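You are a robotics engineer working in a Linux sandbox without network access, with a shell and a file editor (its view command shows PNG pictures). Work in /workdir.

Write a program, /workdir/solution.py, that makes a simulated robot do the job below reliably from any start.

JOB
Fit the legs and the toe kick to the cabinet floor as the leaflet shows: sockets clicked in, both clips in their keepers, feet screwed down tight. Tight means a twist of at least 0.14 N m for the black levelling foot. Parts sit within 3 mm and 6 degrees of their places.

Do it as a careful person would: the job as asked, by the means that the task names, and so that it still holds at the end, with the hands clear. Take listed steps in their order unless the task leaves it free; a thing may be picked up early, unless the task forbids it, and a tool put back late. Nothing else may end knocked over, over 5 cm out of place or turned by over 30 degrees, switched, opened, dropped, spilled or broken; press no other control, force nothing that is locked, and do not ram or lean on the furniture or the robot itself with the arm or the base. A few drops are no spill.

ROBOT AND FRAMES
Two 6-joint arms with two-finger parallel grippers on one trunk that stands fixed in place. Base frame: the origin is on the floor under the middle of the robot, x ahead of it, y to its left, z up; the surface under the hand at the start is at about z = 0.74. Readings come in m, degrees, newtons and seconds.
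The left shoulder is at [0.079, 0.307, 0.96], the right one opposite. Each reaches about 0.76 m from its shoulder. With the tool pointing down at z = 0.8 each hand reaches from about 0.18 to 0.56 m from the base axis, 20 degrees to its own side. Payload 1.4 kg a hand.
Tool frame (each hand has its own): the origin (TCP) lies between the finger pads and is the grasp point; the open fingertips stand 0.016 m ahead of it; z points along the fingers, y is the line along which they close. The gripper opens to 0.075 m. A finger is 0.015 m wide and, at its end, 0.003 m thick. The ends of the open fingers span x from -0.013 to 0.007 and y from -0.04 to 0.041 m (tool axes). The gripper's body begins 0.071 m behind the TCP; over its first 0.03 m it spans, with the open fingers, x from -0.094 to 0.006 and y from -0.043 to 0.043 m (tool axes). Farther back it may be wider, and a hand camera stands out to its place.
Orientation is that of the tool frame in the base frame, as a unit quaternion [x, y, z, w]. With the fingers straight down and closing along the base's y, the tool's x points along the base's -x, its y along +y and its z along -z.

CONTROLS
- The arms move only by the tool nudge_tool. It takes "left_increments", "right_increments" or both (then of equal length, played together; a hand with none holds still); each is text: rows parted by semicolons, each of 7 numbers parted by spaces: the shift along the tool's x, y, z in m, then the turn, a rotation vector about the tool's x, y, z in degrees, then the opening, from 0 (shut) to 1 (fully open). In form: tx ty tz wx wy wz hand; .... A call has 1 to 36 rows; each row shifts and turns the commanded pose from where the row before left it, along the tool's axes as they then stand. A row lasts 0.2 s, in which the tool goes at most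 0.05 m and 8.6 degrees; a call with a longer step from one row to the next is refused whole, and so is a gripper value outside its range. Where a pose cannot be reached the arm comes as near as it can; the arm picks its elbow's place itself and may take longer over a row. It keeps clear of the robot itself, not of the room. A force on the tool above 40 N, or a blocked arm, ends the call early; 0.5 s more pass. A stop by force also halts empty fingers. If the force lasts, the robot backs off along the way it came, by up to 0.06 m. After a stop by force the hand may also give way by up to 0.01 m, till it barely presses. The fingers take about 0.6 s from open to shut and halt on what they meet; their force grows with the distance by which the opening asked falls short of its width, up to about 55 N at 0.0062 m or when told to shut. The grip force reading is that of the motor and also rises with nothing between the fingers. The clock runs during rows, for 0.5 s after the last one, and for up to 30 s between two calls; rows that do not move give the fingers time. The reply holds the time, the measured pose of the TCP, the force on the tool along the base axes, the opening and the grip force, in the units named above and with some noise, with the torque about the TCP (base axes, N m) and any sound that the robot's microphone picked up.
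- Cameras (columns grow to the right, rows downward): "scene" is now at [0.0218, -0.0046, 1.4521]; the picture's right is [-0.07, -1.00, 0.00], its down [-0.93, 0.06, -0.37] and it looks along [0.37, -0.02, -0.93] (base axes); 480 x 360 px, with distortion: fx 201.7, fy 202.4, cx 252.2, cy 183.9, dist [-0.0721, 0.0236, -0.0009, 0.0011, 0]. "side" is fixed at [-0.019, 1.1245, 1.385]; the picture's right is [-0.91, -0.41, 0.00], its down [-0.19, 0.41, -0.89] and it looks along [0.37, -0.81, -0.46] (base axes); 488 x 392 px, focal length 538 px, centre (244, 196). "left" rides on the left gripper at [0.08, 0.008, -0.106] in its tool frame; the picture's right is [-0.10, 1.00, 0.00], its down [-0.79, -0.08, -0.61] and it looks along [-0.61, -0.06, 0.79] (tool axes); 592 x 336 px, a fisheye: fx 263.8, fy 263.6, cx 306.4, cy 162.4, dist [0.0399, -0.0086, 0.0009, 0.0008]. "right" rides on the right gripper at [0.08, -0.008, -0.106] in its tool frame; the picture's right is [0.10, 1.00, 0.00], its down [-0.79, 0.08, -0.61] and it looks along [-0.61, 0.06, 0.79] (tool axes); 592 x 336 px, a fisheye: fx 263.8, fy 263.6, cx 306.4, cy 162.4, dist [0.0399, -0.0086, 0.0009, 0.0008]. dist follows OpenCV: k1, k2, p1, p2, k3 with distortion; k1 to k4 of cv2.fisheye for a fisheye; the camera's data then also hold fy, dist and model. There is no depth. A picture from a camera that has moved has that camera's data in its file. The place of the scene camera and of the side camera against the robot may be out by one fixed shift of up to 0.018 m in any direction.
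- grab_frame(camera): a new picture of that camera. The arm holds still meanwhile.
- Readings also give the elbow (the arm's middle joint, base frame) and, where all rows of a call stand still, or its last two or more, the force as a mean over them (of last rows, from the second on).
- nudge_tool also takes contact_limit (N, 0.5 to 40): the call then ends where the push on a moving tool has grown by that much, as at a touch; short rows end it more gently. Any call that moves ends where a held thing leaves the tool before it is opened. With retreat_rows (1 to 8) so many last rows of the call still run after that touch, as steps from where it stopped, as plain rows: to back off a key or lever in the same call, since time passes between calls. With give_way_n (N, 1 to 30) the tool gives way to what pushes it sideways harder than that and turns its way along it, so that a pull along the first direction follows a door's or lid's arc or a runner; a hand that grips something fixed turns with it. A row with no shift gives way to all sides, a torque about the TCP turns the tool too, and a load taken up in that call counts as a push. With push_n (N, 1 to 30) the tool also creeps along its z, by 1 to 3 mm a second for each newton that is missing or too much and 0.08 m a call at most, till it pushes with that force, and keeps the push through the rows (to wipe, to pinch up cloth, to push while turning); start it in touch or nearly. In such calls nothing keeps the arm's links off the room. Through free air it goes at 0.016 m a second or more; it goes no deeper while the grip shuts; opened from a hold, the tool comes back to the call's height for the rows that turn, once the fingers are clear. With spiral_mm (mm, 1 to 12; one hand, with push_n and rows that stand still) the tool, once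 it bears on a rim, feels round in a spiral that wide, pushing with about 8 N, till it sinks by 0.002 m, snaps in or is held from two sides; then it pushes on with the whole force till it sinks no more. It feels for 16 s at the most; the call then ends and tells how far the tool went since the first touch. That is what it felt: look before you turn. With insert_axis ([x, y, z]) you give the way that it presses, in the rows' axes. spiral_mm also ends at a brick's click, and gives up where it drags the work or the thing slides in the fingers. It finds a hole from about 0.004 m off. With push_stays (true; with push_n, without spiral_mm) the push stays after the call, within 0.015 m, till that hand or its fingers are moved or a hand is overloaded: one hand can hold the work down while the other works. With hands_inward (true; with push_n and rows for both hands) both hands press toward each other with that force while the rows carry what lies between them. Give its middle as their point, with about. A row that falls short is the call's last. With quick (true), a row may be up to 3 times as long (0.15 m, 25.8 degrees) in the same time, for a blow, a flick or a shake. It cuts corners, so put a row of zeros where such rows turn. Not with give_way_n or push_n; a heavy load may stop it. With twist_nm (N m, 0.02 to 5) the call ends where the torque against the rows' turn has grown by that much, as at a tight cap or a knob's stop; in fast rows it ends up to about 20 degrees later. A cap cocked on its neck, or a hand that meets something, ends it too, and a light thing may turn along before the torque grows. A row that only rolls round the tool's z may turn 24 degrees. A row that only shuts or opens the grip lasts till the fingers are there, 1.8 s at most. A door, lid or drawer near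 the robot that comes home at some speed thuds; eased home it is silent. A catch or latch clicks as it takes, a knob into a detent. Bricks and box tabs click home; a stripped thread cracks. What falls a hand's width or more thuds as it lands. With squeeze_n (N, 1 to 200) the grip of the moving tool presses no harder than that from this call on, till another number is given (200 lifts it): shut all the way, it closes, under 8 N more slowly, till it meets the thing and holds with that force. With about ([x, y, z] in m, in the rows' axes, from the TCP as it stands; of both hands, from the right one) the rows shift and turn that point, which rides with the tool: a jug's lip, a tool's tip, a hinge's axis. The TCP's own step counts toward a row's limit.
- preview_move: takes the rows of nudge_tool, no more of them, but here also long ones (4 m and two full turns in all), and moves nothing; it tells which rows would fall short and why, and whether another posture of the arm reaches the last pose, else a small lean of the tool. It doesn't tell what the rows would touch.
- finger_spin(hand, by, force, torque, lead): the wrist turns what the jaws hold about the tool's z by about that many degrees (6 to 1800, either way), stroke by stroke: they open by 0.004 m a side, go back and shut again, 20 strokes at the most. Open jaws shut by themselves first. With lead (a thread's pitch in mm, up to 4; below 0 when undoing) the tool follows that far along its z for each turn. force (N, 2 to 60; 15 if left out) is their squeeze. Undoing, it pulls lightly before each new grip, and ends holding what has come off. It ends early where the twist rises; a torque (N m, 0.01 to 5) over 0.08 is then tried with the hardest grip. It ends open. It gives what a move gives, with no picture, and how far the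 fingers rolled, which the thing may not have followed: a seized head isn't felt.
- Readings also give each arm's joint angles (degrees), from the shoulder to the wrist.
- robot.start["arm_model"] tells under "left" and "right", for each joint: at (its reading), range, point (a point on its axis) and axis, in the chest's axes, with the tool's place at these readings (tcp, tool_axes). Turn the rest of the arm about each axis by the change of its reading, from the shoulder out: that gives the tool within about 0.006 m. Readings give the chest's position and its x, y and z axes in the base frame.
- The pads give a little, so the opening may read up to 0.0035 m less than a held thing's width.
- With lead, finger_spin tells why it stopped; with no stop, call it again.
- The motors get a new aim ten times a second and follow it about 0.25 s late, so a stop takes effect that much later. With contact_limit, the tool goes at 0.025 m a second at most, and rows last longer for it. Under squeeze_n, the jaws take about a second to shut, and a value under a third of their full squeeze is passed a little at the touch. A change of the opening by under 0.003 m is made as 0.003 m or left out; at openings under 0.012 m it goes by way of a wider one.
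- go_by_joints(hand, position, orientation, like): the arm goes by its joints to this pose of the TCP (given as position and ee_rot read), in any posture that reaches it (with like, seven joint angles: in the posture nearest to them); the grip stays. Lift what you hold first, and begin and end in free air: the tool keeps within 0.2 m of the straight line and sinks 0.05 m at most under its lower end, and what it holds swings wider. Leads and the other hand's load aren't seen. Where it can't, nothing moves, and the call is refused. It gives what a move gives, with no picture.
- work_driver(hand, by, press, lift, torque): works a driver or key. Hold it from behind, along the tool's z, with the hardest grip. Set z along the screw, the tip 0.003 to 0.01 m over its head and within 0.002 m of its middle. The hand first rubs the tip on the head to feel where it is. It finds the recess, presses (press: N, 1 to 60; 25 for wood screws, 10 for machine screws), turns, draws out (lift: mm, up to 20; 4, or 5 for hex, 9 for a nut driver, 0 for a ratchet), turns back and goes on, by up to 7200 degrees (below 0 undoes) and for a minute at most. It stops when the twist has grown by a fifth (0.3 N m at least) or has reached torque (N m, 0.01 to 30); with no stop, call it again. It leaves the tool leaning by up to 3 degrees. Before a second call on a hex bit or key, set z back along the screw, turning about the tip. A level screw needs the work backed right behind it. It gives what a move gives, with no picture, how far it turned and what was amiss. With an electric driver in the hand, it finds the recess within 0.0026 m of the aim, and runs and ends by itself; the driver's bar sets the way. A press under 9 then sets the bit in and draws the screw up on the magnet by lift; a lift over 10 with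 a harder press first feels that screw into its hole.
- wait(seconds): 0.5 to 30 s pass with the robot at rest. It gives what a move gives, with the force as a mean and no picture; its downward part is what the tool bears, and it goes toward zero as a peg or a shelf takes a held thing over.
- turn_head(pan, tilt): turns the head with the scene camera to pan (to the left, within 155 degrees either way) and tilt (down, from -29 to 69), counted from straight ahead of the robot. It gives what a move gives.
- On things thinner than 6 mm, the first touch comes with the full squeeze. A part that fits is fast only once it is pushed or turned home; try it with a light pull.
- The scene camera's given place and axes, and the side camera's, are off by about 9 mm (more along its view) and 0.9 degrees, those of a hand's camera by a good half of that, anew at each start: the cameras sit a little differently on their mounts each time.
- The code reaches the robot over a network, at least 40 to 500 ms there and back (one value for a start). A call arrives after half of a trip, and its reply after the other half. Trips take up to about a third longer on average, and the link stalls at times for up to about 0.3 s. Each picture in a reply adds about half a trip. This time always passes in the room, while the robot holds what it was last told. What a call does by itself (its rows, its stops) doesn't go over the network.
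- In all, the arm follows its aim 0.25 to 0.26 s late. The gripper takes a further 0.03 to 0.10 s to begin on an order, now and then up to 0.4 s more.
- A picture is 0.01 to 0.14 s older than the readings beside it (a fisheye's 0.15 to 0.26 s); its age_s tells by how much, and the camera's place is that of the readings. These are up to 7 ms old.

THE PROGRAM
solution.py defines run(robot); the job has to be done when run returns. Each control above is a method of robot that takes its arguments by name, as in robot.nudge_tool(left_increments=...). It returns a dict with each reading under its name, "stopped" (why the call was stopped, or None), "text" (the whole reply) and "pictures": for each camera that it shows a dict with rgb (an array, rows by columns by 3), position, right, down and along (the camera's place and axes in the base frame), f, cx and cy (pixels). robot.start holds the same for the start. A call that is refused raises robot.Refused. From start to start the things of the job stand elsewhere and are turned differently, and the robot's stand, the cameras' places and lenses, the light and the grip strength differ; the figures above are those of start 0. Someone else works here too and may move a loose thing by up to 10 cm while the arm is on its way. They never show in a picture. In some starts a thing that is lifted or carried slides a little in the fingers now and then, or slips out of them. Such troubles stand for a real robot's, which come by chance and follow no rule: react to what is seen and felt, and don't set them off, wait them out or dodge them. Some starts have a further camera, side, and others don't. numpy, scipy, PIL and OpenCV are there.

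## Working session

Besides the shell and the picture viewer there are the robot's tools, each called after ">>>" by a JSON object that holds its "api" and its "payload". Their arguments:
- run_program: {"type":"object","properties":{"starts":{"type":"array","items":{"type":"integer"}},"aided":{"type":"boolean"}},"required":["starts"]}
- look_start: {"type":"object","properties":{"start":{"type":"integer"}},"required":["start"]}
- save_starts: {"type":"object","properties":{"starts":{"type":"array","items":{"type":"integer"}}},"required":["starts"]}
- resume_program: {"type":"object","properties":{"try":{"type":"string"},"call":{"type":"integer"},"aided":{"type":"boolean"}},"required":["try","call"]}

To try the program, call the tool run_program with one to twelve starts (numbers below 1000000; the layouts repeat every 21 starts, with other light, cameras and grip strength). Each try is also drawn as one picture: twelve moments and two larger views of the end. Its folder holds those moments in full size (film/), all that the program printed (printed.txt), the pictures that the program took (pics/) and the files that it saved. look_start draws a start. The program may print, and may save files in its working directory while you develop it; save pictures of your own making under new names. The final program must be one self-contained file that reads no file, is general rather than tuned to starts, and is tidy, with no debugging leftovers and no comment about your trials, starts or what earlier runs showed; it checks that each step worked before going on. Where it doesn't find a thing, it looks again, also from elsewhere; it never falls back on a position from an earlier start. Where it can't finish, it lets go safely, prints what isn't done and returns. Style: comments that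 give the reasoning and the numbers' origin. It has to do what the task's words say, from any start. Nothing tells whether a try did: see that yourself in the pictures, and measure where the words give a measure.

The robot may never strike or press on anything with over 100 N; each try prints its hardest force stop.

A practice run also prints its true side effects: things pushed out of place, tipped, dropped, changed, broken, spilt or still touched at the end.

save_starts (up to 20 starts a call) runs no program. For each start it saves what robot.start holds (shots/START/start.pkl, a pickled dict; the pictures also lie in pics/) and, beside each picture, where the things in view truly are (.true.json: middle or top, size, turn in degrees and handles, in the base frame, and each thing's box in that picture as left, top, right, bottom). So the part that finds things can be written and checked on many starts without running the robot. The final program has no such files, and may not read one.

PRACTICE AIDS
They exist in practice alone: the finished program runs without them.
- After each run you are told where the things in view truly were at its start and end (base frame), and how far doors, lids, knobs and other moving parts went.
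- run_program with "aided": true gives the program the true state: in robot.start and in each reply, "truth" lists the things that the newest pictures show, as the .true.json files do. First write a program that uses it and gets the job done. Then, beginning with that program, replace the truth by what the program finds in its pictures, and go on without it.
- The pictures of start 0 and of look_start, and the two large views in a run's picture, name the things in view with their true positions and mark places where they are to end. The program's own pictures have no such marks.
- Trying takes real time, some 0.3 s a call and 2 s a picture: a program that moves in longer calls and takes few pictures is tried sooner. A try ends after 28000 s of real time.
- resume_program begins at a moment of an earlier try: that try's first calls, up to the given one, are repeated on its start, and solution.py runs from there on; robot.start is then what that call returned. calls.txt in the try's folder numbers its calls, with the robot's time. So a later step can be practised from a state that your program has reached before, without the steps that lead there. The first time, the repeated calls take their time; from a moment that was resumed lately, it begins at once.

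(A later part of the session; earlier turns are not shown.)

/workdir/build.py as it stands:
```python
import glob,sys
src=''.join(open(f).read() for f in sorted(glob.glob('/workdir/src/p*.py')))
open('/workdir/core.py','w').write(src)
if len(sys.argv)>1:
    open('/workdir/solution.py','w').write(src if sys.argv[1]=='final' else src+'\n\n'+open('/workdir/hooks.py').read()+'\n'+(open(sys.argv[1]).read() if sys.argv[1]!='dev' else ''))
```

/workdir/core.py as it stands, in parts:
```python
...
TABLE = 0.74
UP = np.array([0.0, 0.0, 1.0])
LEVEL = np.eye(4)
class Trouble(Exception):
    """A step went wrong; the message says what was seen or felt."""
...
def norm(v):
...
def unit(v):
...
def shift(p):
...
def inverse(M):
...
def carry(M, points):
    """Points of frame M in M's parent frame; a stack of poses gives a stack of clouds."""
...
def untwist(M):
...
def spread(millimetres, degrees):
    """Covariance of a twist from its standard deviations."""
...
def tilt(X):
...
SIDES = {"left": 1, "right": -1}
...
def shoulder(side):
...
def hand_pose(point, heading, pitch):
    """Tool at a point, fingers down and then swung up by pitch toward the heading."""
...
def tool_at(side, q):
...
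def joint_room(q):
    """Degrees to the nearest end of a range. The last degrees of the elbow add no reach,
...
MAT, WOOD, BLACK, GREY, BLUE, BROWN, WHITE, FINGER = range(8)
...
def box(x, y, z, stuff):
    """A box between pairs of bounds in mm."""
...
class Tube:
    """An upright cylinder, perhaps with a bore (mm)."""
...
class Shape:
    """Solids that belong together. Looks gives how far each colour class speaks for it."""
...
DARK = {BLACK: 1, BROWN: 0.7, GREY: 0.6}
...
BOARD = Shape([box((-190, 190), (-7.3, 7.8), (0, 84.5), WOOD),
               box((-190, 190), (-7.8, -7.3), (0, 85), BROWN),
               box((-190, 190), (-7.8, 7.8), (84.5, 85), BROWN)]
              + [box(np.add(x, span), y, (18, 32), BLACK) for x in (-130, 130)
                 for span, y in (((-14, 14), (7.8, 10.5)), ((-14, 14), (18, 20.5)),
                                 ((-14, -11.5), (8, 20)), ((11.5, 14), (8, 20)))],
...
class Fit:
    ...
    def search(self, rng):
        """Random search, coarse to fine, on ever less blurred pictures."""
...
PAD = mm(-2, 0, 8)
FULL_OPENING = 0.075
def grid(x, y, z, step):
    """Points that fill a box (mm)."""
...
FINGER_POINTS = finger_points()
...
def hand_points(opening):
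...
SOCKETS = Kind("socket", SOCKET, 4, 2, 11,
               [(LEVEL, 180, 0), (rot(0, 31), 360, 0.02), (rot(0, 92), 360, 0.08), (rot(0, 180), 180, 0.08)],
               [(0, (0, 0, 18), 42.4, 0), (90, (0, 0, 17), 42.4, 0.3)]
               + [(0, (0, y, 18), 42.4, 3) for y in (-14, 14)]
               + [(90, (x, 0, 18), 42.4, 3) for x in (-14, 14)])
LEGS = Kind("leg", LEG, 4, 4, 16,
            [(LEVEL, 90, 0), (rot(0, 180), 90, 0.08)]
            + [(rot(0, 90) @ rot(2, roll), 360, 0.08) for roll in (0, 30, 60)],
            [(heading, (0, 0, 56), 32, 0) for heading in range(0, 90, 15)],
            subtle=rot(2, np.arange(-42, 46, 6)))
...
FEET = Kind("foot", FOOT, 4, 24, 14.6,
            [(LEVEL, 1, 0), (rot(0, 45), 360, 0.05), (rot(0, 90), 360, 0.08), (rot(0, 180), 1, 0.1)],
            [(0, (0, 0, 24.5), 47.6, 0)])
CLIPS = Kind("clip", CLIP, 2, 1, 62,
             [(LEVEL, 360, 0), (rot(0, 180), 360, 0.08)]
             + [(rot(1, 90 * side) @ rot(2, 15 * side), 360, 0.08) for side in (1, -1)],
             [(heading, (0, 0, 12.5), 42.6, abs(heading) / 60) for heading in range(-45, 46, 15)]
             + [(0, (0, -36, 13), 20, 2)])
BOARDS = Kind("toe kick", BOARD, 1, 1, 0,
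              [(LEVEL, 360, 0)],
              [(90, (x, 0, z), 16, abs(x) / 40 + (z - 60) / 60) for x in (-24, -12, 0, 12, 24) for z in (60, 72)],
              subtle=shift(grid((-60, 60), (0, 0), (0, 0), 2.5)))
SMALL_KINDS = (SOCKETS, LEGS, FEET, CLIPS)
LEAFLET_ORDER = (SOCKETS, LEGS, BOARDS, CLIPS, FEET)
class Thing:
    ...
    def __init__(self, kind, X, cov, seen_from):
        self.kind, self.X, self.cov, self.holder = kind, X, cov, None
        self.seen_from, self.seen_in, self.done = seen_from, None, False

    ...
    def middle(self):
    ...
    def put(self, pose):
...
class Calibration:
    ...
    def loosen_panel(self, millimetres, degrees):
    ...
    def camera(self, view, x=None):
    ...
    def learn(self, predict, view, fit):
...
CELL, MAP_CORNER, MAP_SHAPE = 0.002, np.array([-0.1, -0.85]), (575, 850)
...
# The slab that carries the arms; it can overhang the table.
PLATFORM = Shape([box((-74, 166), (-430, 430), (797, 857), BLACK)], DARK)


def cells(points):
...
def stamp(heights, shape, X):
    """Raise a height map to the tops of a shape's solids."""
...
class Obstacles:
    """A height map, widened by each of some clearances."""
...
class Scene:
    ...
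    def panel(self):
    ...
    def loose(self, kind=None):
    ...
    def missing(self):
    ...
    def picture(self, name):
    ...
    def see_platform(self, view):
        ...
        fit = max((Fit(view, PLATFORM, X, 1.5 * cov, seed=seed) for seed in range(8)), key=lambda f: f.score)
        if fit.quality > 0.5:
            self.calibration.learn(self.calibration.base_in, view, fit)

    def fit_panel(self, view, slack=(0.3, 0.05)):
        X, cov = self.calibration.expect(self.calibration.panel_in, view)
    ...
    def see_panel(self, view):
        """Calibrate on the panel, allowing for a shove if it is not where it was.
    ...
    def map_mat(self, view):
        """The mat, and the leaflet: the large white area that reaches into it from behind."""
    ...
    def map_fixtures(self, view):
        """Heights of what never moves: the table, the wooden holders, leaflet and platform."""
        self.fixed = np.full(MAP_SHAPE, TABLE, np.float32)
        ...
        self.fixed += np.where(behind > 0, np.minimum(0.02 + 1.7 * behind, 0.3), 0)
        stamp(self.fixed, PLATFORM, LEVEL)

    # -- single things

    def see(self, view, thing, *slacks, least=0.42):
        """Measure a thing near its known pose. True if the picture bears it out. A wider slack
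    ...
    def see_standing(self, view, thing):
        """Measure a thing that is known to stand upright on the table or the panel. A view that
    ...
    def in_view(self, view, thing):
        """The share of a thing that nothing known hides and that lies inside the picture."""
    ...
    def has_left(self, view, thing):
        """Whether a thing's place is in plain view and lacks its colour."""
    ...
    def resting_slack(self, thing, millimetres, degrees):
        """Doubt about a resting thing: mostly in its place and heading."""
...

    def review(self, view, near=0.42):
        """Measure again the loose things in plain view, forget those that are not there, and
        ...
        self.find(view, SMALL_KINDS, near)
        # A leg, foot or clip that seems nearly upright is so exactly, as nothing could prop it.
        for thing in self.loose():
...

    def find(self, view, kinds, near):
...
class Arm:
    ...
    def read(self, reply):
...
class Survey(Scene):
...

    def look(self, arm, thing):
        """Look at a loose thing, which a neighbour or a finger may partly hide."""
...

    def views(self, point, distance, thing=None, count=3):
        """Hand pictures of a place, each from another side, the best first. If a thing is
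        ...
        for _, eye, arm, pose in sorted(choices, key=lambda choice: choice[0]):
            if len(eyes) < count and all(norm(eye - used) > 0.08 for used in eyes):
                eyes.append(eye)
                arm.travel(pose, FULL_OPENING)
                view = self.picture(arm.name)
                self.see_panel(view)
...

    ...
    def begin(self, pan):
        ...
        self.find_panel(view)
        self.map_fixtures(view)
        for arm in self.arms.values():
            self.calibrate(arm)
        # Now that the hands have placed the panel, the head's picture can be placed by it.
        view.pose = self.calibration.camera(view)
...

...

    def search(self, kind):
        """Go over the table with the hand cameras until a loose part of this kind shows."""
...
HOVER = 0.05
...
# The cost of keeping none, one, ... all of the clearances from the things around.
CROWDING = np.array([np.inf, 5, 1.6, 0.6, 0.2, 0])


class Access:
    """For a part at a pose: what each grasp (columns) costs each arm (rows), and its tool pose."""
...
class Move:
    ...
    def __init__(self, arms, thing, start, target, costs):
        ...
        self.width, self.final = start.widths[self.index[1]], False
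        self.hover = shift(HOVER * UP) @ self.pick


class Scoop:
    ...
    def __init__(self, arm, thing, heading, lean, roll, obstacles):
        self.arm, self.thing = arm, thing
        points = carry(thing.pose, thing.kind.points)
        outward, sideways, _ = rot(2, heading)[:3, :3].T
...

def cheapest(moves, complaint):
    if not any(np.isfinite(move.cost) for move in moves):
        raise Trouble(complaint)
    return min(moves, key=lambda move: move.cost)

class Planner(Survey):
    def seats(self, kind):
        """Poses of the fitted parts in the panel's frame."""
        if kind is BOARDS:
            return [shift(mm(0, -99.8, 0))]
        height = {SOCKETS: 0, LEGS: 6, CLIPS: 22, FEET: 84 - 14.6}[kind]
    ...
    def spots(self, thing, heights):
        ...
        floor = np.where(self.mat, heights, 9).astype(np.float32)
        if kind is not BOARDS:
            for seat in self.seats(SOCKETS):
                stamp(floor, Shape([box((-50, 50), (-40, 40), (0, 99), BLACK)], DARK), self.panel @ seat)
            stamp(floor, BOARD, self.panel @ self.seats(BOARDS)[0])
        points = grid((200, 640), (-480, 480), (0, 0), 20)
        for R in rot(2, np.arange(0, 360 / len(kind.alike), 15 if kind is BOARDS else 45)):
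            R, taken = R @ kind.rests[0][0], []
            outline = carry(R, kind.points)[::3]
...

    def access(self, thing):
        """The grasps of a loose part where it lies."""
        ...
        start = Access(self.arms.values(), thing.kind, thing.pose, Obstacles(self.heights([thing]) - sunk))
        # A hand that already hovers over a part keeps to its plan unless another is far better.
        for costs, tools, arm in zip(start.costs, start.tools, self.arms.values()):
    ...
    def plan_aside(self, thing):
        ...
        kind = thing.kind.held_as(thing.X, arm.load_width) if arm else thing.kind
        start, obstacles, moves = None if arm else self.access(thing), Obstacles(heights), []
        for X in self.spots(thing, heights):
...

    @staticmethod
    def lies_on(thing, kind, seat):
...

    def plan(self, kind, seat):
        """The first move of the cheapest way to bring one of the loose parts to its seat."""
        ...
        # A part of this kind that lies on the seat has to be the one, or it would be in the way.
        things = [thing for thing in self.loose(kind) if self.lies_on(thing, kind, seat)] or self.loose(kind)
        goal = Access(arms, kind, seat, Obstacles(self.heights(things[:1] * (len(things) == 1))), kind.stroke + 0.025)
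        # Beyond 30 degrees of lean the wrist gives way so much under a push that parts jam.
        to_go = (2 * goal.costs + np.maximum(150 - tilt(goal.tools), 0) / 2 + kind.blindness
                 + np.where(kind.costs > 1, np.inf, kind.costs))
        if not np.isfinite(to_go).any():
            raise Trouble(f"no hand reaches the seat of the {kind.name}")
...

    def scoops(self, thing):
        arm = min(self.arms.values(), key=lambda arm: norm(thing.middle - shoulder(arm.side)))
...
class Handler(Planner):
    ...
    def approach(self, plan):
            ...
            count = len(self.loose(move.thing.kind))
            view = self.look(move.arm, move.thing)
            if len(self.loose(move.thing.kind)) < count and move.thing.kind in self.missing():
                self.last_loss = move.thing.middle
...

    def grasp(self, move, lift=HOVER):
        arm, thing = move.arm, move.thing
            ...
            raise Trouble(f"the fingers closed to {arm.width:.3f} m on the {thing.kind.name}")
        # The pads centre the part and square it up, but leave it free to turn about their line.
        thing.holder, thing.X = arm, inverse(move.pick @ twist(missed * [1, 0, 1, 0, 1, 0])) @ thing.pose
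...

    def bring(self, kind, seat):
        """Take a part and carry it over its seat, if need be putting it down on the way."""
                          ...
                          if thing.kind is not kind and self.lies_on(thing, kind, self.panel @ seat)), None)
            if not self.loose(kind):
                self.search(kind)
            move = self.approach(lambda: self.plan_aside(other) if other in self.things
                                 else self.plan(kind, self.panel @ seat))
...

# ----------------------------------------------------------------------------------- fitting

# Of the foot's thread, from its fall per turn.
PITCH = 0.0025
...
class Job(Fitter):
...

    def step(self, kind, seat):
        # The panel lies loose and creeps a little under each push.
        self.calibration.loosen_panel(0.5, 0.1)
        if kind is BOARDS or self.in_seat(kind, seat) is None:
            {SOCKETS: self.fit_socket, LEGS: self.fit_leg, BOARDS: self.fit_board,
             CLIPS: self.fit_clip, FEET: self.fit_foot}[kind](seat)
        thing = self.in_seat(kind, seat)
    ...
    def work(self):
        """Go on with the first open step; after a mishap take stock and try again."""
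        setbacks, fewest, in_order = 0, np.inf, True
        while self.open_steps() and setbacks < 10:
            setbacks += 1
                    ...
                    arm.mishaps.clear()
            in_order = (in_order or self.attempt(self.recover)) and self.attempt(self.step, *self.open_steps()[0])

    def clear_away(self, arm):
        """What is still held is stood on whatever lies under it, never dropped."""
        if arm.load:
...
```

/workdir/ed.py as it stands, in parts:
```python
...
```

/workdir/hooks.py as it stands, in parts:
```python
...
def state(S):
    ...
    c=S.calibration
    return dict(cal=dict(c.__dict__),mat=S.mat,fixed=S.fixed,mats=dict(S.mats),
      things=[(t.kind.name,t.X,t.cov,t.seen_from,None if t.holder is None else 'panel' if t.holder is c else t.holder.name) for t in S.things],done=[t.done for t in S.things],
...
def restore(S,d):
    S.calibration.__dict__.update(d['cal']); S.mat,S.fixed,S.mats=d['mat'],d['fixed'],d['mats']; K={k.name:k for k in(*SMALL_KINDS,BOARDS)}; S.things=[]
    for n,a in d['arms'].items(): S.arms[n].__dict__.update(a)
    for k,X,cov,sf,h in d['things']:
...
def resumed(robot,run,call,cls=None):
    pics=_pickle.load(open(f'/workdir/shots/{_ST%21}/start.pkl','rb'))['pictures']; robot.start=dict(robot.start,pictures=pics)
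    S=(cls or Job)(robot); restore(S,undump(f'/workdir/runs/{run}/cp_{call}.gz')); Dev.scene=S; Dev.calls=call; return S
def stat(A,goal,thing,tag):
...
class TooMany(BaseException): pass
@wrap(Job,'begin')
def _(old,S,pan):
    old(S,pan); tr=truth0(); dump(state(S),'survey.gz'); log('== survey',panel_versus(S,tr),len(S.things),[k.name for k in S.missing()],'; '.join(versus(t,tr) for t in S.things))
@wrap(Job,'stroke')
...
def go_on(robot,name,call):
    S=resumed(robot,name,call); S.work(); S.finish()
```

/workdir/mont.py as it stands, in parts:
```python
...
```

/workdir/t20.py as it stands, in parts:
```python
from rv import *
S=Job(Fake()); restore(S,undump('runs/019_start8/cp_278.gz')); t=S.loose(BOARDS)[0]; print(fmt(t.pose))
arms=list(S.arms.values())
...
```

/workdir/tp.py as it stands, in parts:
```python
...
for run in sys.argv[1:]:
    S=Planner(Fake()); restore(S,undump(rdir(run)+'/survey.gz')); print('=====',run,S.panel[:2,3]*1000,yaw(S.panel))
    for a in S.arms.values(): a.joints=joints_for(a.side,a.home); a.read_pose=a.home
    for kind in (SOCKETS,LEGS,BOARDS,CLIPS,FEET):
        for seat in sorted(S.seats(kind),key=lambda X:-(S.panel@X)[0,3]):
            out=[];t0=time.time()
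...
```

View /workdir/tmp/a.png

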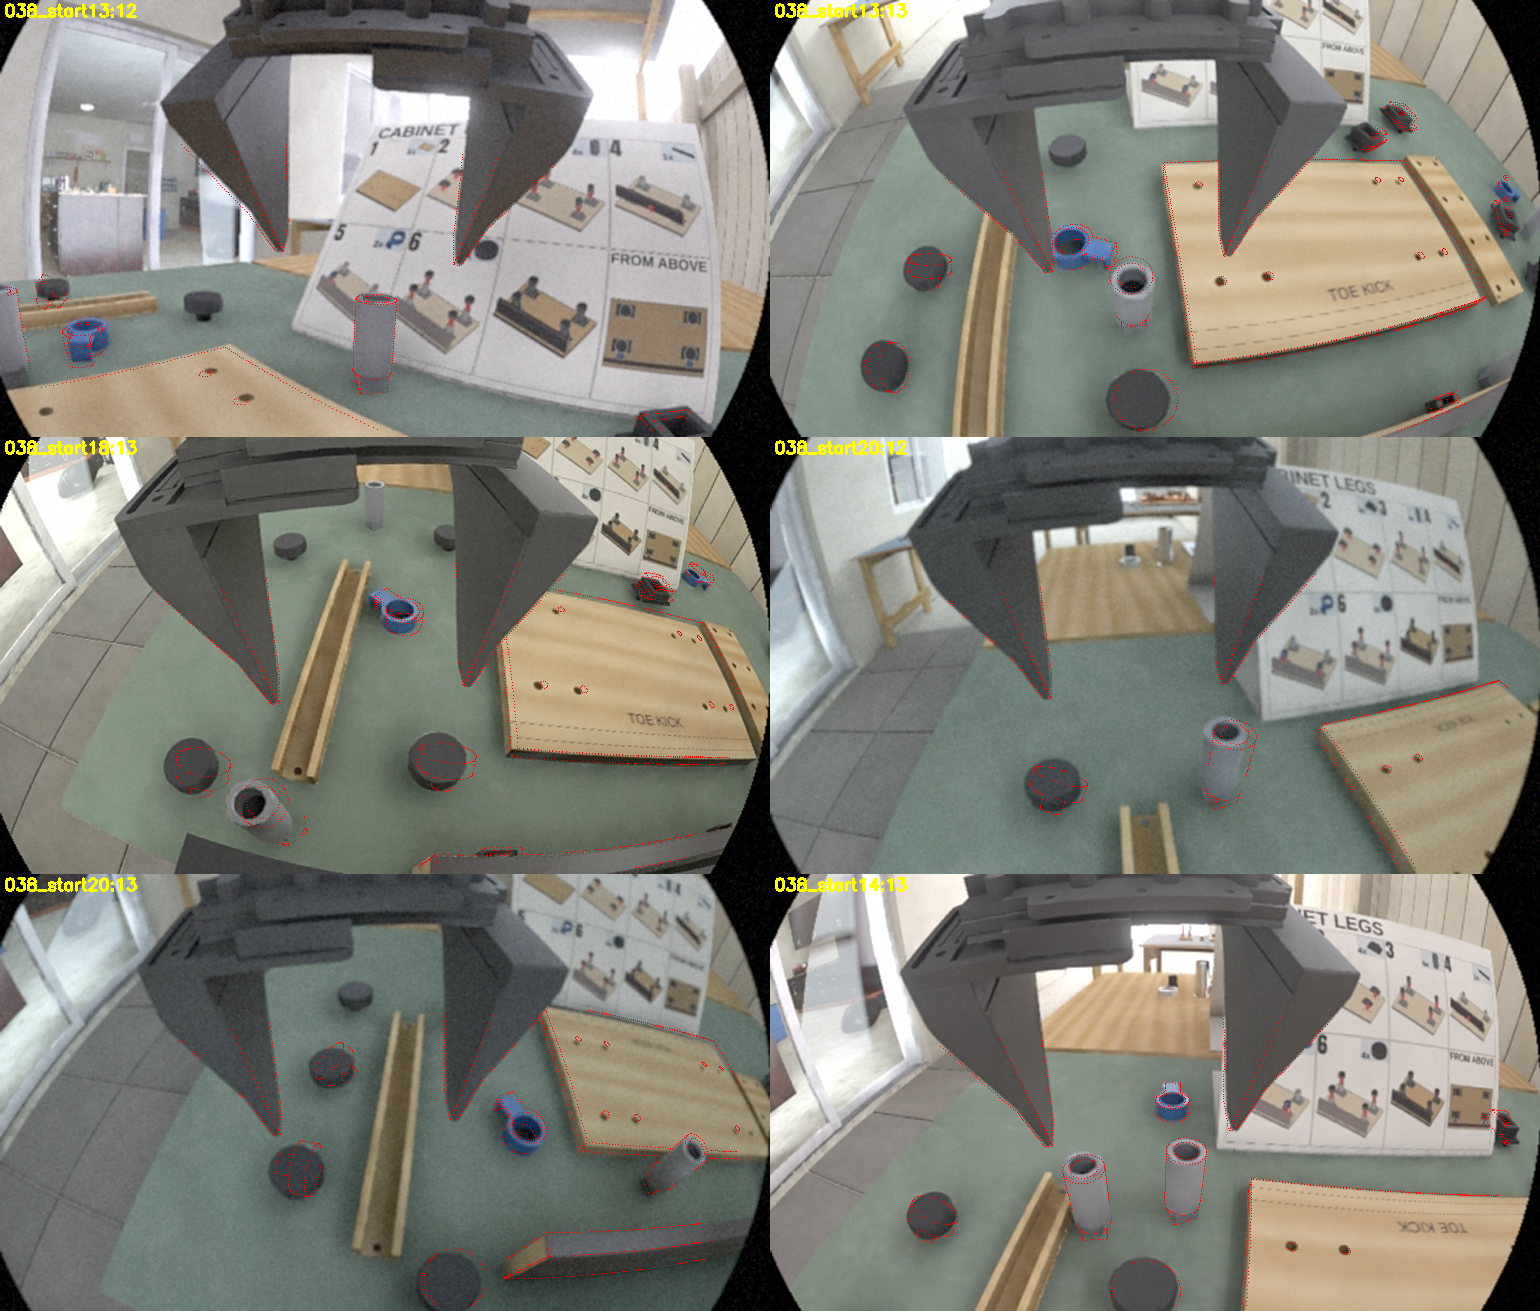

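```bash
cd /workdir; tail -3 runs/038_start19/calls.txt | cut -c1-300; ls runs/038_start19 | tr '\n' ' '; grep -E "picture|add|call" runs/038_start19/log.txt | tail -12 | cut -c1-120; cat > t40.py <<'EOF'
from rv import *
import rv; rv.log=lambda *a:None
import re
n=max(int(re.findall(r'v(\d+)',f)[-1]) for f in glob.glob('runs/038_start19/v*.gz'))
S,v=replay('038_start19',n); h=replay('038_start19',1)[1]
S.fixed=None; S0,hv=replay('038_start19',1); hv.pose=S.calibration.camera(hv); S.map_mat(hv); S.map_fixtures(hv)
S.see_panel(v); S.review(v)
rough=[t for t in S.loose() if t.seen_from>0.6 and t.kind is not BOARDS]; print([(t.kind.name,t.middle*1000) for t in rough])
thing=min(rough,key=lambda t:t.middle[1]); near=[t.middle for t in rough if norm(t.middle-thing.middle)<.16]
def tr(A,goal,opening=None):
    way=np.array(A.route(goal,opening))
    for M in way:
        q=A.joints_at(M); P=carry(tool_at(A.side,q),hand_points(.075)); d=np.maximum(P[:,0]-.166,P[:,2]-.857)
        print(A.name,M[:3,3]*1000,np.round(q),'plat %.0f'%(d.min()*1000),'base %.0f'%(norm((P-shoulder(A.side))[P[:,2]<1.02][:,:2]).min()*1000 if (P[:,2]<1.02).any() else 0))
    raise SystemExit
Arm.travel=tr
next(S.views(np.mean(near,0),.16,count=1))
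EOF
python3 t40.py | tail -24
```

```text
41 112.6 s wait
42 112.7 s grab_frame
43 117.6 s nudge_tool
calls.txt film film.png log.txt pics printed.txt solution.py v001.gz v002.gz v003.gz v004.gz v005.gz v006.gz v007.gz v008.gz v009.gz v010.gz v011.gz v012.gz v013.gz   93   add socket [ -1 -10   5] y0 t1/0 d0.28
  99 picture 11 right call 35
 100   add socket [ -2 -11   5] y-0 t1/0 d0.27
 103 picture 12 right call 38
 106   add clip [-1 -9  0] y-1 t1/0 d0.29
 107   add leg [ -2 -11   1] y0 t1/0 d0.36
 109   add foot [ -3 -15   2] y0 t2/0 d0.36
 115 picture 13 left call 42
 116   add leg [ -3 -14  -1] y2 t1/0 d0.32
 117   add foot [ -6 -16   3] y0 t0/0 d0.29
 118   call 43 nudge_tool {} left hand out of reach, approached as far as the arm can: row 13 (row 13: the arm would mee
 118 Traceback (most recent call last):Traceback (most recent call last):
  File "/workdir/t40.py", line 7, in <module>
    S.see_panel(v); S.review(v)
    ~~~~~~~~~~~^^^
  File "core.py", line 1143, in see_panel
    self.calibration.learn(self.calibration.panel_in, view, fit)
    ~~~~~~~~~~~~~~~~~~~~~~^^^^^^^^^^^^^^^^^^^^^^^^^^^^^^^^^^^^^^
  File "hooks.py", line 61, in <lambda>
    old=getattr(cls,name); setattr(cls,name,lambda *a,**k:g(old,*a,**k))
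                                                          ~^^^^^^^^^^^^
  File "hooks.py", line 70, in _
    X,cov=c.expect(predict,view); old(c,predict,view,fit)
    
  File "hooks.py", line 23, in panel_versus
    if 'panel' in u['name']: return 'panel err %s %.1f'%(np.round((S.panel[:3,3]-u['centre'])*1000-[0,0,9],1),(yaw(S.panel)-u['yaw']+180)%360-180)
                                                                   ^^^^^^^
  File "core.py", line 1061, in panel
    return self.calibration.pose
           ^^^^^^^^^^^^^^^^^^^^^
  File "core.py", line 910, in pose
    return self.panel @ twist(self.x[self.PLACE])
           ~~~~~~~~~~~^~~~~~~~~~~~~~~~~~~~~~~~~~~
ValueError: matmul: Input operand 0 does not have enough dimensions (has 0, gufunc core with signature (n?,k),(k,m?)->(n?,m?) requires 1)
```

```bash
cd /workdir; sed -i 's/^S.see_panel(v); S.review(v)/Dev.scene=S; S.see_panel(v); S.review(v)/' t40.py; python3 t40.py | tail -24; grep -E "learn (base|panel)" runs/038_start19/log.txt | head -3 | cut -c1-170; grep -h "learn base" runs/031*/log.txt runs/038*/log.txt | sed 's/  */ /g' | cut -c1-90; grep -h "== survey" runs/031*/log.txt | cut -c1-60
```

```text
[('foot', array([385.1, 398.9, 756.4])), ('foot', array([193. , 304.5, 757.1]))]
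left [539.7 309.5 931.3] [ 2. 39. 62. 59.  3. -1.] plat 235 base 343
left [508.6 310.  942. ] [ 2. 33. 69. 59.  3. -1.] plat 207 base 334
left [475.6 310.2 950.2] [ 2. 27. 77. 60.  3. -1.] plat 180 base 386
left [449.8 310.2 954.6] [ 2. 22. 83. 60.  3. -1.] plat 173 base 364
left [423.3 310.1 957.5] [ 2. 17. 88. 61.  3. -1.] plat 178 base 341
left [396.1 309.9 958.7] [ 2. 12. 94. 61.  3. -1.] plat 181 base 315
left [368.5 309.5 958.3] [  2.   8. 100.  61.   3.  -1.] plat 177 base 289
left [340.6 309.  956.2] [  3.   3. 106.  62.   3.  -1.] plat 156 base 262
left [312.5 308.4 952.5] [  3.  -2. 111.  62.   3.  -1.] plat 132 base 234
left [284.5 307.6 947.1] [  3.  -7. 117.  63.   4.  -1.] plat 110 base 206
left [256.6 306.8 940. ] [  3. -12. 123.  63.   4.  -1.] plat 86 base 179
left [229.  305.9 931.2] [  3. -16. 128.  63.   4.  -1.] plat 62 base 153
left [201.9 304.9 920.9] [  3. -21. 134.  64.   4.  -1.] plat 47 base 49
left [193.  304.5 917.1] [  3. -23. 136.  64.   4.  -1.] plat 43 base 41
   4   learn base_in q0.62 s0.61 n181 [-7.  18.2 15.1] [ 0.6 -0.2 -0.1] off  
   5   learn panel_in q0.83 s0.79 n555 [ -1.3 -13.4  21.6] [0.6 0.2 3.3] off  panel err [ -2.3 -13.9   2.4] 0.1
   9   learn panel_in q0.93 s0.92 n475 [-9.2 17.7  6.3] [3.9 0.4 2.2] off [-0.3  0.3  0.   2.  -3.2 -1.4] panel err [ -2.3 -13.4   2.4] 0.1
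 6 learn base_in q0.61 s0.60 n260 [-9.2 -7.2 15.8] [-0. -0.4 -0.3] off 
 6 learn base_in q0.63 s0.62 n268 [-8.3 4.3 12.6] [ 0.1 -0.1 0. ] off 
 4 learn base_in q0.60 s0.59 n256 [29.9 8.2 12.3] [ 0.3 -1.6 -0. ] off 
 6 learn base_in q0.65 s0.64 n289 [13.5 -1.7 33.3] [-0.2 -1.1 -0.1] off 
 4 learn base_in q0.75 s0.75 n207 [-13.2 18.7 20.1] [0.7 0.3 0.1] off 
 7 learn base_in q0.72 s0.72 n203 [20.5 23.4 -1.1] [ 0.7 -0.6 -0.2] off 
 4 learn base_in q0.71 s0.71 n194 [-30.7 -0.4 14.2] [0.1 0.9 0.2] off 
 7 learn base_in q0.68 s0.68 n185 [-17.2 -3.1 12.3] [-0.2 0.3 -0.8] off 
 5 learn base_in q0.67 s0.67 n188 [-15.2 -15.6 20.6] [-0.5 0.3 -0.6] off 
 4 learn base_in q0.71 s0.70 n207 [-0.9 8.3 12.5] [ 0.4 0.1 -1.2] off 
 4 learn base_in q0.57 s0.55 n249 [20.6 39. 22.9] [ 2.1 -1.1 -0.3] off 
 7 learn base_in q0.58 s0.57 n249 [-4.5 -7.6 22.1] [ 0.1 -0.5 -0.1] off 
 4 learn base_in q0.61 s0.60 n174 [ 21.6 -15.8 0.6] [-0.4 -0.2 -0. ] off 
 3 learn base_in q0.61 s0.60 n181 [23.2 3.1 24.2] [ 0.2 -1. -0.6] off 
 4 learn base_in q0.60 s0.60 n170 [-26.4 26.2 -4.7] [0.8 1.1 0.3] off 
 4 learn base_in q0.65 s0.64 n280 [41.5 0.1 4.7] [-0.3 -1.7 0.4] off 
 4 learn base_in q0.66 s0.65 n306 [28.5 18.9 13.6] [ 0.8 -1.3 -0.3] off 
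 4 learn base_in q0.60 s0.59 n248 [ 7.9 7.1 11.4] [ 0.5 -0.5 0.8] off 
 4 learn base_in q0.62 s0.61 n181 [-7. 18.2 15.1] [ 0.6 -0.2 -0.1] off 
 4 learn base_in q0.70 s0.69 n196 [-19.9 31.5 21.3] [1. 0.5 0.7] off 
 256 == survey panel err [-1.4  1.  -0.1] 0.3 15 [] toe kick
 115 == survey panel err [-1.   0.1 -0.2] -0.2 14 ['leg'] to
 108 == survey panel err [-1.2  0.7 -0.2] 0.0 14 ['leg'] toe
 127 == survey panel err [-0.1 -0.2 -0. ] 0.1 15 [] toe kick
 139 == survey panel err [-0.3  1.2 -0.4] 0.2 15 [] toe kick
 243 == survey panel err [ 0.2  0.  -0.2] 0.1 14 ['foot'] to
 140 == survey panel err [-3.1 -1.  -0. ] -0.1 15 [] toe kic
 244 == survey panel err [-4.9  0.   0.1] -0.1 14 ['foot'] t
 131 == survey panel err [-0.7 -0.4 -0.3] 0.4 15 [] toe kick
 132 == survey panel err [-0.  -1.3 -0.3] -0.4 14 ['leg'] to
 155 == survey panel err [-3.2  1.2  0.2] -0.4 14 ['toe kick
 127 == survey panel err [-2.1  1.4  0.1] 0.1 13 ['leg', 'fo
```

```bash
cd /workdir; cat > ed5.py <<'EOF'
from ed import *
# platform: sideways place is not to be trusted
sub('''        if fit.quality > 0.5:
            self.calibration.learn(self.calibration.base_in, view, fit)''','''        if fit.quality > 0.5:
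            # The arms hide its ends, so the fit says little of its place along the front edge.
            fit.info = np.linalg.inv(np.linalg.inv(fit.info + np.eye(6)) + spread((0, 25, 0), 0))
            self.calibration.learn(self.calibration.base_in, view, fit)''')
# arm bases
sub('''PLATFORM = Shape([box((-74, 166), (-430, 430), (797, 857), BLACK)], DARK)
''','''PLATFORM = Shape([box((-74, 166), (-430, 430), (797, 857), BLACK)], DARK)
ARM_BASES = Shape([Tube(1000 * shoulder(side)[:2], 58, (857, 1040), BLACK) for side in SIDES.values()], DARK)
''')
sub('''        stamp(self.fixed, PLATFORM, LEVEL)
''','''        stamp(self.fixed, PLATFORM, LEVEL)
        stamp(self.fixed, ARM_BASES, LEVEL)
''')
sub('''the table, the wooden holders, leaflet and platform."""''','''the table, the wooden holders, the leaflet and the robot."""''')
# doubts
sub('''self.seen_from, self.seen_in, self.done = seen_from, None, False''','''self.seen_from, self.seen_in, self.doubts, self.done = seen_from, None, 0, False''')
cut('''    def review(self''','''        # A leg, foot or clip that seems nearly upright''','''    def review(self, view, wanted=None, near=0.42):
        """Measure again the loose things in plain view, and a wanted one even if it is partly
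        hidden; forget those that are not there, and find those that are missing."""
        doubted = []
        for thing in sorted(self.loose(), key=lambda t: norm(t.middle - view.pose[:3, 3])):
            distance = norm(thing.middle - view.pose[:3, 3])
            shown = self.in_view(view, thing) if distance < near else 0
            if thing.kind is BOARDS:
                if shown > 0.2:
                    self.see_standing(view, thing)
            # Kind and rest are decided anew whenever the camera has come much nearer.
            elif shown > (0.4 if thing is wanted else 0.8) and (
                    distance < 0.7 * thing.seen_from
                    or not self.see(view, thing, self.resting_slack(thing, 2.5, 3), least=0.5)):
                self.things.remove(thing)
                doubted.append(thing)
        self.find(view, SMALL_KINDS, near)
        # Against the leaflet or the panel a part is hard to find afresh. It is kept if it still
        # fits, and for two more looks if at least its colour is still there.
        for thing in doubted:
            if all(norm(other.middle - thing.middle) > 0.035 for other in self.loose()):
                fits = self.see(view, thing, self.resting_slack(thing, 5, 8), least=0.55)
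                thing.doubts = 0 if fits else thing.doubts + 1
                if fits or (thing.doubts < 3 and not self.has_left(view, thing)):
                    self.things.append(thing)
''')
cut('''    def look(self, arm, thing):''','''    def views(self''','''''')
sub('''            view = self.look(move.arm, move.thing)
''','''            view = self.picture(move.arm.name)
            self.see_panel(view)
            self.review(view, move.thing)
''')
sub('''            if len(eyes) < count and all(norm(eye - used) > 0.08 for used in eyes):
                eyes.append(eye)
                arm.travel(pose, FULL_OPENING)
''','''            if count and all(norm(eye - used) > 0.08 for used in eyes):
                eyes.append(eye)
                try:
                    arm.travel(pose, FULL_OPENING)
                except Trouble:
                    if len(eyes) > 3:
                        raise
                    continue
                count -= 1
''')
sub('''        self.map_fixtures(view)
        self.inspect()

    def calibrate''','''        self.map_fixtures(view)

    def calibrate''')
cut('''    def search(self, kind):''',None,'''    def search(self, wanting):
        """Go over the table with the hand cameras for as long as some kinds are wanting."""
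        places = [p for p in grid((220, 660), (-480, 480), (750, 750), 240) if self.mat[cells(p)]]
        # First where a part was last lost, then the corners that the head sees worst.
        for point in [self.last_loss] + sorted(places, key=lambda p: norm(p - self.last_loss)):
            for view in self.views(point, 0.14, count=1) if wanting() else ():
                self.review(view)
                if BOARDS in wanting():
                    self.find(view, (BOARDS,), 0.6)
''')
sub('''# First where a part was last lost, then the corners that the head sees worst.
        ''','')
sub('''            if not self.loose(kind):
                self.search(kind)
''','''            self.search(lambda: [kind] * (not self.loose(kind)))
''')
sub('''        things = [thing for thing in self.loose(kind) if self.lies_on(thing, kind, seat)] or self.loose(kind)
''','''        things = [thing for thing in self.loose(kind) if self.lies_on(thing, kind, seat)] or self.loose(kind)
        if not things:
            raise Trouble(f"no {kind.name} is to be found")
''')
# keeper pinches and hover
sub('''for x in (-24, -12, 0, 12, 24) for z in (60, 72)],''','''for x in (-24, -12, 0, 12, 24) for z in (60, 72)]
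              + [(0, (x, 17.5, 25), 28, 4) for x in (-130, 130)],''')
sub('''        self.hover = shift(HOVER * UP) @ self.pick

''','''        # Fingers that go down beside the board come along their own line, to keep clear of it.
        self.way_up = -self.pick[:3, 2] / -self.pick[2, 2] if thing.kind is BOARDS else UP
        self.top = carry(start.pose, thing.kind.points)[:, 2].max() - carry(self.pick, FINGER_POINTS)[:, 2].min()
        self.hover = self.raised(max(HOVER, self.top + 0.02))

    def raised(self, height):
        return shift(height * self.way_up) @ self.pick

''')
cut('''    def grasp(self, move, lift=HOVER):''','''        # The pads centre the part and square it up''','''    def close_on(self, move):
        """Go down from the hover and shut the fingers. By how much the tool missed its pose."""
        arm, thing = move.arm, move.thing
        obstacles = Obstacles(self.heights([thing]))
        # As wide as the things around allow; the robot judges its way by the present opening.
        openings = np.minimum(move.width + GAPE * np.array([2.5, 2, 1.5, 1]), FULL_OPENING)
        opening = max(openings, key=lambda w: min(3, arm.clearance(move.pick[None], w, obstacles)[0]))
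        arm.send([], opening, rest=2)
        # The tool rests up to a centimetre off its aim, so it settles before the tips pass the top.
        arm.settle(move.raised(move.top + 0.006), within=0.002, degrees=2, tries=3)
        # Fingers that stop too wide have caught a socket's plate or a holder, and try higher up.
        for height in (0, 0.003):
            arm.settle(move.raised(height), within=0.0015, degrees=1.5, tries=4)
            missed = untwist(inverse(move.pick) @ arm.pose)
            arm.send([], 0, rest=2, squeeze_n=200)
            excess = arm.width - move.width + 0.0015
            if abs(excess) < 0.005:
                return missed
            if excess < 0 or height:
                raise Trouble(f"the fingers closed to {arm.width:.3f} m on the {thing.kind.name}")
            arm.send([], opening, rest=3)

    def grasp(self, move, lift=HOVER):
        arm, thing, missed = move.arm, move.thing, self.close_on(move)
''')
# planner
cut('''        if kind is not BOARDS:
            for seat in self.seats(SOCKETS):''','''        points = grid((200, 640)''','''        for seat in self.seats(SOCKETS):
            stamp(floor, Shape([box((-50, 50), (-40, 40), (0, 99), BLACK)], DARK), self.panel @ seat)
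        stamp(floor, BOARD, self.panel @ self.seats(BOARDS)[0])
        for pose in self.panel_track:
            stamp(floor, PANEL_ROOM, pose)
''')
sub('''CROWDING = np.array([np.inf, 5, 1.6, 0.6, 0.2, 0])
''','''CROWDING = np.array([np.inf, 5, 1.6, 0.6, 0.2, 0])
# What has to be free around a panel that is moved.
PANEL_ROOM = Shape([box((-200, 200), (-135, 135), (0, 99), BLACK)], DARK)
''')
sub('''class Planner(Survey):
''','''class Planner(Survey):
    # Poses through which the panel is about to be moved.
    panel_track = ()

''')
cut('''    def access(self, thing):''','''        # A hand that already hovers''','''    def heights_when_fitted(self, thing):
        """The heights around a loose part by the time at which it will be wanted."""
        heights = self.heights([thing])
        for kind in LEAFLET_ORDER[:LEAFLET_ORDER.index(thing.kind) + 1]:
            for seat in self.seats(kind) if kind is not BOARDS or thing.kind is not BOARDS else ():
                stamp(heights, kind.shape, self.panel @ seat)
        return heights

    def access(self, thing, heights=None):
        """The grasps of a loose part where it lies."""
        heights = self.heights([thing]) if heights is None else heights
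        # A part that is measured as sunk into the table shows that the table is that much lower.
        sunk = max(0, TABLE - carry(thing.pose, thing.kind.points)[:, 2].min())
        start = Access(self.arms.values(), thing.kind, thing.pose, Obstacles(heights - sunk))
''')
cut('''        start, obstacles, moves = None if arm else self.access(thing)''','''    @staticmethod''','''        start, obstacles, moves = None if arm else self.access(thing), Obstacles(self.heights_when_fitted(thing)), []
        for X in self.spots(thing, heights):
            stage = Access(arms, kind, X, obstacles)
            costs = stage.costs + kind.costs + 5 * norm(X[:3, 3] - thing.middle) + (0 if arm else start.costs)
            moves.append(Move(arms, thing, start or stage, stage, costs))
        return self.cheapest(moves, [] if arm else [thing], f"there is no way to put the {kind.name} aside")

''')
cut('''def cheapest(moves, complaint):''','''class Planner''','')
cut('''        if not any(np.isfinite(move.cost) for move in moves):
            moves = [scoop''','''    def scoops(self''','''        return self.cheapest(moves, things, f"no {kind.name} can be taken")

    def cheapest(self, moves, things, complaint):
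        """The cheapest of the moves or, if none can be made, of the ways to scoop one of the things."""
        best = min(moves, key=lambda move: move.cost, default=None)
        if best is None or np.isinf(best.cost):
            best = min((s for thing in things for s in self.scoops(thing)), key=lambda s: s.cost, default=None)
        if best is None or np.isinf(best.cost):
            raise Trouble(complaint)
        return best

''')
cut('''        goal = Access(arms, kind, seat, Obstacles(self.heights(things''','''        if not np.isfinite(to_go).any():''','''        goal, to_go = self.goal(kind, seat, self.heights(things if len(things) == 1 else ()))
''')
sub('''    def plan(self, kind, seat):''','''    def goal(self, kind, seat, heights):
        """The grasps at a seat, and what each costs for the fitting itself."""
        goal = Access(self.arms.values(), kind, seat, Obstacles(heights), kind.stroke + 0.025)
        # Beyond 30 degrees of lean the wrist gives way so much under a push that parts jam.
        return goal, (2 * goal.costs + np.maximum(150 - tilt(goal.tools), 0) / 2 + kind.blindness
                      + np.where(kind.costs > 1, np.inf, kind.costs))

    def panel_way(self):
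        """The shift of the panel, if any is needed, that brings the toe kick's place within reach."""
        def cost(nearer):
            return self.goal(BOARDS, shift([-nearer, 0, 0]) @ self.panel @ self.seats(BOARDS)[0], self.fixed)[1].min()

        def rubbing(way):
            track = carry(shift(np.outer((0.3, 0.6, 1), way)) @ self.panel, grid((-195, 195), (-120, 120), (0, 0), 5))
            return (self.fixed[cells(track)] > TABLE + 0.005).sum() + 500 * abs(way[1])

        if cost(0) < 6:
            return None
        nearer = next((d for d in np.arange(0.02, 0.15, 0.01) if cost(d) < 3.5), 0.15)
        return min((np.array([-nearer, y, 0]) for y in np.arange(-0.03, 0.031, 0.005)), key=rubbing)

    def plan(self, kind, seat):''')
# handler
cut('''    def bring(self, kind, seat):''','''

# ----------------------------------------------------------------------------------- fitting''','''    def put_aside(self, thing):
        """A closer look may replace a thing by a new entry, so it is known by kind and place."""
        def plan():
            if not self.loose(thing.kind):
                raise Trouble(f"the {thing.kind.name} is not there")
            return self.plan_aside(min(self.loose(thing.kind), key=lambda t: norm(t.middle - thing.middle)))

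        self.carry_out(self.approach(plan))

    def carry_out(self, move):
        if isinstance(move, Scoop):
            return self.draw_nearer(move)
        self.grasp(move)
        if move.final:
            move.arm.travel(shift((move.thing.kind.stroke + 0.025) * UP) @ move.place)
        else:
            self.set_down(move)

    def bring(self, kind, seat):
        """Take a part and carry it over its seat, if need be putting it down on the way."""
        for _ in range(7):
            other = next((thing for thing in self.loose()
                          if thing.kind is not kind and self.lies_on(thing, kind, self.panel @ seat)), None)
            if other:
                self.put_aside(other)
                continue
            self.search(lambda: [kind] * (not self.loose(kind)))
            move = self.approach(lambda: self.plan(kind, self.panel @ seat))
            self.carry_out(move)
            if move.final:
                return move.thing
        raise Trouble(f"the {kind.name} cannot be brought to its seat")

    def gather(self):
        """Fetch the parts that the fitted ones would put out of reach, while that can be done."""
        for _ in range(6):
            thing = next((t for t in self.loose() if t.kind in (LEGS, CLIPS, FEET)
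                          and self.access(t, self.heights_when_fitted(t)).costs.min()
                          > min(self.access(t).costs.min() + 3, 99)), None)
            if thing is None:
                return
            self.put_aside(thing)

    # -- moving the panel

    def draw_panel(self, way):
        """Clear the way, then pull with a hand on each near socket, so that it does not turn."""
        self.panel_track = shift(np.outer((0, 1), way)) @ self.panel
        room = np.zeros(MAP_SHAPE, np.float32)
        for pose in self.panel_track:
            stamp(room, PANEL_ROOM, pose)
        for _ in self.things[:]:
            thing = next((t for t in self.loose() if room[cells(carry(t.pose, t.kind.points))].any()), None)
            if thing:
                self.put_aside(thing)
        self.panel_track = ()
        sockets = sorted((t for t in self.things if t.kind is SOCKETS and t.done), key=lambda t: t.middle[0])
        for arm in self.arms.values():
            arm.park()
        for arm in self.arms.values():
            socket = max(sockets[:2], key=lambda t: arm.side * t.middle[1])
            access = Access([arm], SOCKETS, socket.pose, Obstacles(self.heights([socket])))
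            move = self.cheapest([Move([arm], socket, access, access, access.costs + SOCKETS.costs)], [],
                                 "no hand can pull the panel")
            arm.follow(arm.route(move.hover, FULL_OPENING), FULL_OPENING, rest=2)
            self.see_panel(self.picture(arm.name))
            self.close_on(move)
            arm.anchor(arm.pose)
        holds = {arm: arm.pose for arm in self.arms.values()}
        # It slides at about 10 N; the hands take turns, 6 mm at a time.
        for share in np.linspace(0, 1, 2 + int(norm(way) / 0.006)):
            for arm, hold in holds.items():
                arm.work(PAD, [(shift(share * way) @ hold, 5 * unit(way))], rest=0)
        moved = np.mean([carry(arm.pose, PAD) - carry(hold, PAD) for arm, hold in holds.items()], 0)
        for arm, hold in holds.items():
            arm.work(PAD, [(shift(moved) @ hold, 0 * UP)])
        for arm in holds:
            arm.send([], FULL_OPENING, rest=3)
            self.withdraw(arm)
        self.panel_moved(moved)

    def push_panel(self, way):
        """Push it away with the flat of the shut fingers, on the middle of its near edge."""
        across = self.panel[:3, 1] * np.sign(self.panel[0, 1])
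        edge = self.panel[:3, 3] - 0.124 * unit(way) / (unit(way) @ across) - 0.012 * UP
        poses = hand_pose(edge, np.degrees(np.arctan2(across[1], across[0])) + [90, -90], 0) @ shift(-2 * PAD)
        arm, pose = max(itertools.product(self.arms.values(), poses), key=lambda choice: joint_room(
            choice[0].joints_at(shift(np.outer((0, 1), way)) @ choice[1])).min())
        back = shift(-0.015 * unit(way))
        arm.travel(shift(HOVER * UP) @ back @ pose, FULL_OPENING)
        self.see_panel(self.picture(arm.name))
        arm.send([], 0, rest=2, squeeze_n=200)
        arm.settle(back @ pose, within=0.002, degrees=2, tries=3)
        arm.anchor(back @ pose)
        arm.work(PAD, [(pose, force * unit(way)) for force in (0, 3, 6)]
                 + [(shift(s * way) @ pose, 9 * unit(way)) for s in np.linspace(0, 1, 2 + int(norm(way) / 0.004))])
        moved = carry(arm.pose, 2 * PAD) - carry(pose, 2 * PAD)
        arm.work(PAD, [(shift(moved) @ M @ pose, 0 * UP) for M in (LEVEL, back)])
        self.withdraw(arm)
        self.panel_moved(moved)

    def panel_moved(self, moved):
        self.calibration.panel = shift(moved * [1, 1, 0]) @ self.calibration.panel
        self.calibration.loosen_panel(6, 2)
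        self.inspect_panel()
''')
sub('''        self.arm, self.thing = arm, thing
        points = carry(thing.pose''','''        self.arm, self.thing, self.final = arm, thing, False
        points = carry(thing.pose''')
sub('''        self.calibration.loosen_panel(0.5, 0.1)
''','''        self.calibration.loosen_panel(0.5, 0.1)
        if kind is LEGS and not any(thing.kind is LEGS and thing.done for thing in self.things):
            self.make_reachable()
''')
sub('''    def step(self, kind, seat):''','''    def prepare(self):
        self.inspect()
        self.search(self.missing)
        self.gather()

    def make_reachable(self):
        """Fingers can only hold the toe kick upright, and so they reach less far than for the rest."""
        for _ in range(3):
            way = self.panel_way()
            if way is None:
                return
            self.draw_panel(way)

    def restore_panel(self):
        """Put the panel back; it stops 15 mm short, as the leaflet may stand right behind."""
        for _ in range(3):
            way = (self.panel_start - self.panel)[:3, 3] * [1, 1, 0]
            if way[0] < 0.03:
                return
            self.push_panel(way - 0.015 * unit(way))
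        raise Trouble("the panel does not go back to its place")

    def step(self, kind, seat):''')
sub('''        setbacks, fewest, in_order = 0, np.inf, True
''','''        self.panel_start = self.panel
        setbacks, fewest, in_order = 0, np.inf, self.attempt(self.prepare)
''')
sub('''and self.attempt(self.step, *self.open_steps()[0])
''','''and self.attempt(self.step, *self.open_steps()[0])
        if not self.open_steps() and not any(self.attempt(self.restore_panel) for _ in range(2)):
            print("Not done: the panel lies nearer to the robot than it did.")
''')
EOF
python3 ed5.py && python3 - <<'EOF'
s=open('/workdir/hooks.py').read()
s=s.replace('''@wrap(Job,'begin')
def _(old,S,pan):
    old(S,pan); tr=truth0(); dump''','''@wrap(Job,'gather')
def _(old,S):
    if not Dev.resumed: surveyed(S)
    old(S)
Dev.resumed=False
def surveyed(S):
    tr=truth0(); dump''')
s=s.replace("Dev.scene=S; Dev.calls=call; return S","Dev.scene=S; Dev.calls=call; Dev.resumed=True; return S")
s=s.replace("mats=dict(S.mats),","mats=dict(S.mats),start=getattr(S,'panel_start',None),")
s=s.replace("S.things=[]\n    for n,a","S.things=[]; S.panel_start=d.get('start')\n    for n,a")
s=s.replace('''S=resumed(robot,name,call); S.work(); S.finish()''','''S=resumed(robot,name,call); start=S.panel_start
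    def prepare():
        if start is not None: S.panel_start=start
        if any(a.load or not a.opening for a in S.arms.values()): S.recover()
        if not any(t.done for t in S.things): Job.prepare(S)
    S.prepare=prepare; S.work(); S.finish()''')
s+='''for _n in ('draw_panel','push_panel','draw_nearer'):
    @wrap(Job,_n)
    def _(old,S,a,_n=_n):
        checkpoint(S); log('== ',_n,a*1000 if _n!='draw_nearer' else '','call',Dev.calls); old(S,a); log('== done',_n,fmt(S.panel),panel_versus(S,Dev.truth))
'''
open('/workdir/hooks.py','w').write(s)
s=open('/workdir/tp.py').read()
s=s.replace("S=Planner(Fake())","S=Job(Fake())")
s=s.replace('''    for kind in (SOCKETS,LEGS,BOARDS,CLIPS,FEET):
''','''    stamp(S.fixed,ARM_BASES,LEVEL)
    def aside(t):
        t0=time.time(); m=S.plan_aside(t)
        if isinstance(m,Scoop): print('aside SCOOP',t.kind.name,np.round(t.middle*1000),m.cost,hp(m.pick,m.arm),m.drag[:3,3]*1000); t.put(m.drag@t.pose)
        else: print('aside',t.kind.name,np.round(t.middle*1000),m.arm.name,'c%.1f w%d'%(m.cost,t.kind.costs[m.index[1]]),hp(m.pick,m.arm),'->',hp(m.place,m.arm),np.round(m.target[:2,3]*1000),'y%.0f %.1fs'%(yaw(m.target),time.time()-t0)); t.put(m.target)
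    S.put_aside=aside
    class Stop(Exception): pass
    def park(): raise Stop
    for a in S.arms.values(): a.park=park
    try: S.gather()
    except Trouble as e: print('FAIL gather',e)
    for kind in (SOCKETS,LEGS,BOARDS,CLIPS,FEET):
        if kind is LEGS and S.panel_way() is not None:
            way=S.panel_way(); print('aside: WAY',way*1000)
            try: S.draw_panel.__func__.__closure__ and rv.checkpoint; rv.checkpoint=lambda *a:None; S.draw_panel(way)
            except Stop: S.calibration.panel=shift(way)@S.calibration.panel
            except Trouble as e: print('FAIL draw',e)
''').replace("S.draw_panel.__func__.__closure__ and rv.checkpoint; ","")
open('/workdir/tp.py','w').write(s)
EOF
python3 build.py; python3 lint.py | tail -5;  (python3 tp.py 038_start14 031_start0 038_start13 > tmp/tp1.txt 2>&1 &  python3 tp.py 038_start18 038_start20 031_start12 > tmp/tp2.txt 2>&1; wait); cat tmp/tp1.txt tmp/tp2.txt | grep -E "=====|FAIL|SCOOP|toe|aside|Error|line" | cut -c1-240
```

```text
unbound []
unused []
no such attr []
long [] lines 2556
===== 038_start14 [526.2 101.5] 85.05192608657318
FAIL gather there is no way to put the clip aside
socket [44 -2] SCOOP [ 782. -166.  755.] c22.0 w38 lean55 room12 roll99 [-68.9 -40.6  -0. ] | r c16.4 w3 lean45 room12 roll-13 -> lean45 room26 roll-54 at [ 52 -28] | r c2.4 w0 lean8 room18 roll37 -> lean8 room17 roll-44 0.4s
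aside: WAY [-70.   0.   0.]
aside toe kick [320. 112. 783.] left c2.4 w0 lean0 room25 roll-42 -> lean0 room15 roll-61 [280. 220.] y-90 1.5s
clip [49 -3] FAIL no clip can be taken | [809.  365.6 747.6] 0.1s
===== 031_start0 [511.6 -70. ] -94.67353676063387
aside foot [694.  62. 755.] left c11.8 w0 lean52 room3 roll-21 -> lean52 room30 roll-3 [600. 160.] y0 0.1s
socket [ 46 -20] SCOOP [ 769. -341.  755.] c23.0 w39 lean60 room7 roll-111 [-66.9  43.9  -0. ] | r c13.4 w0 lean50 room13 roll-14 -> lean52 room21 roll85 at [ 36 -44] | r c2.1 w0 lean0 room30 roll-20 -> lean0 room19 roll-18 0.4s
===== 038_start13 [516.7  37.6] -91.73594690952324
===== 038_start18 [409.7  39.6] -90.21871618142971
toe kick [31  4] r c10.6 w4 lean8 room25 roll-58 -> lean8 room25 roll-23 at [ 42 -38] | r c1.9 w0 lean0 room29 roll36 -> lean0 room22 roll27 1.8s
===== 038_start20 [539.  -22.1] 91.80109465979847
aside: WAY [-90.   0.   0.]
aside toe kick [301.  67. 783.] left c1.8 w0 lean0 room28 roll-37 -> lean0 room27 roll-33 [260.  40.] y-90 1.6s
===== 031_start12 [451.7 -62.8] 89.1717514949047
```

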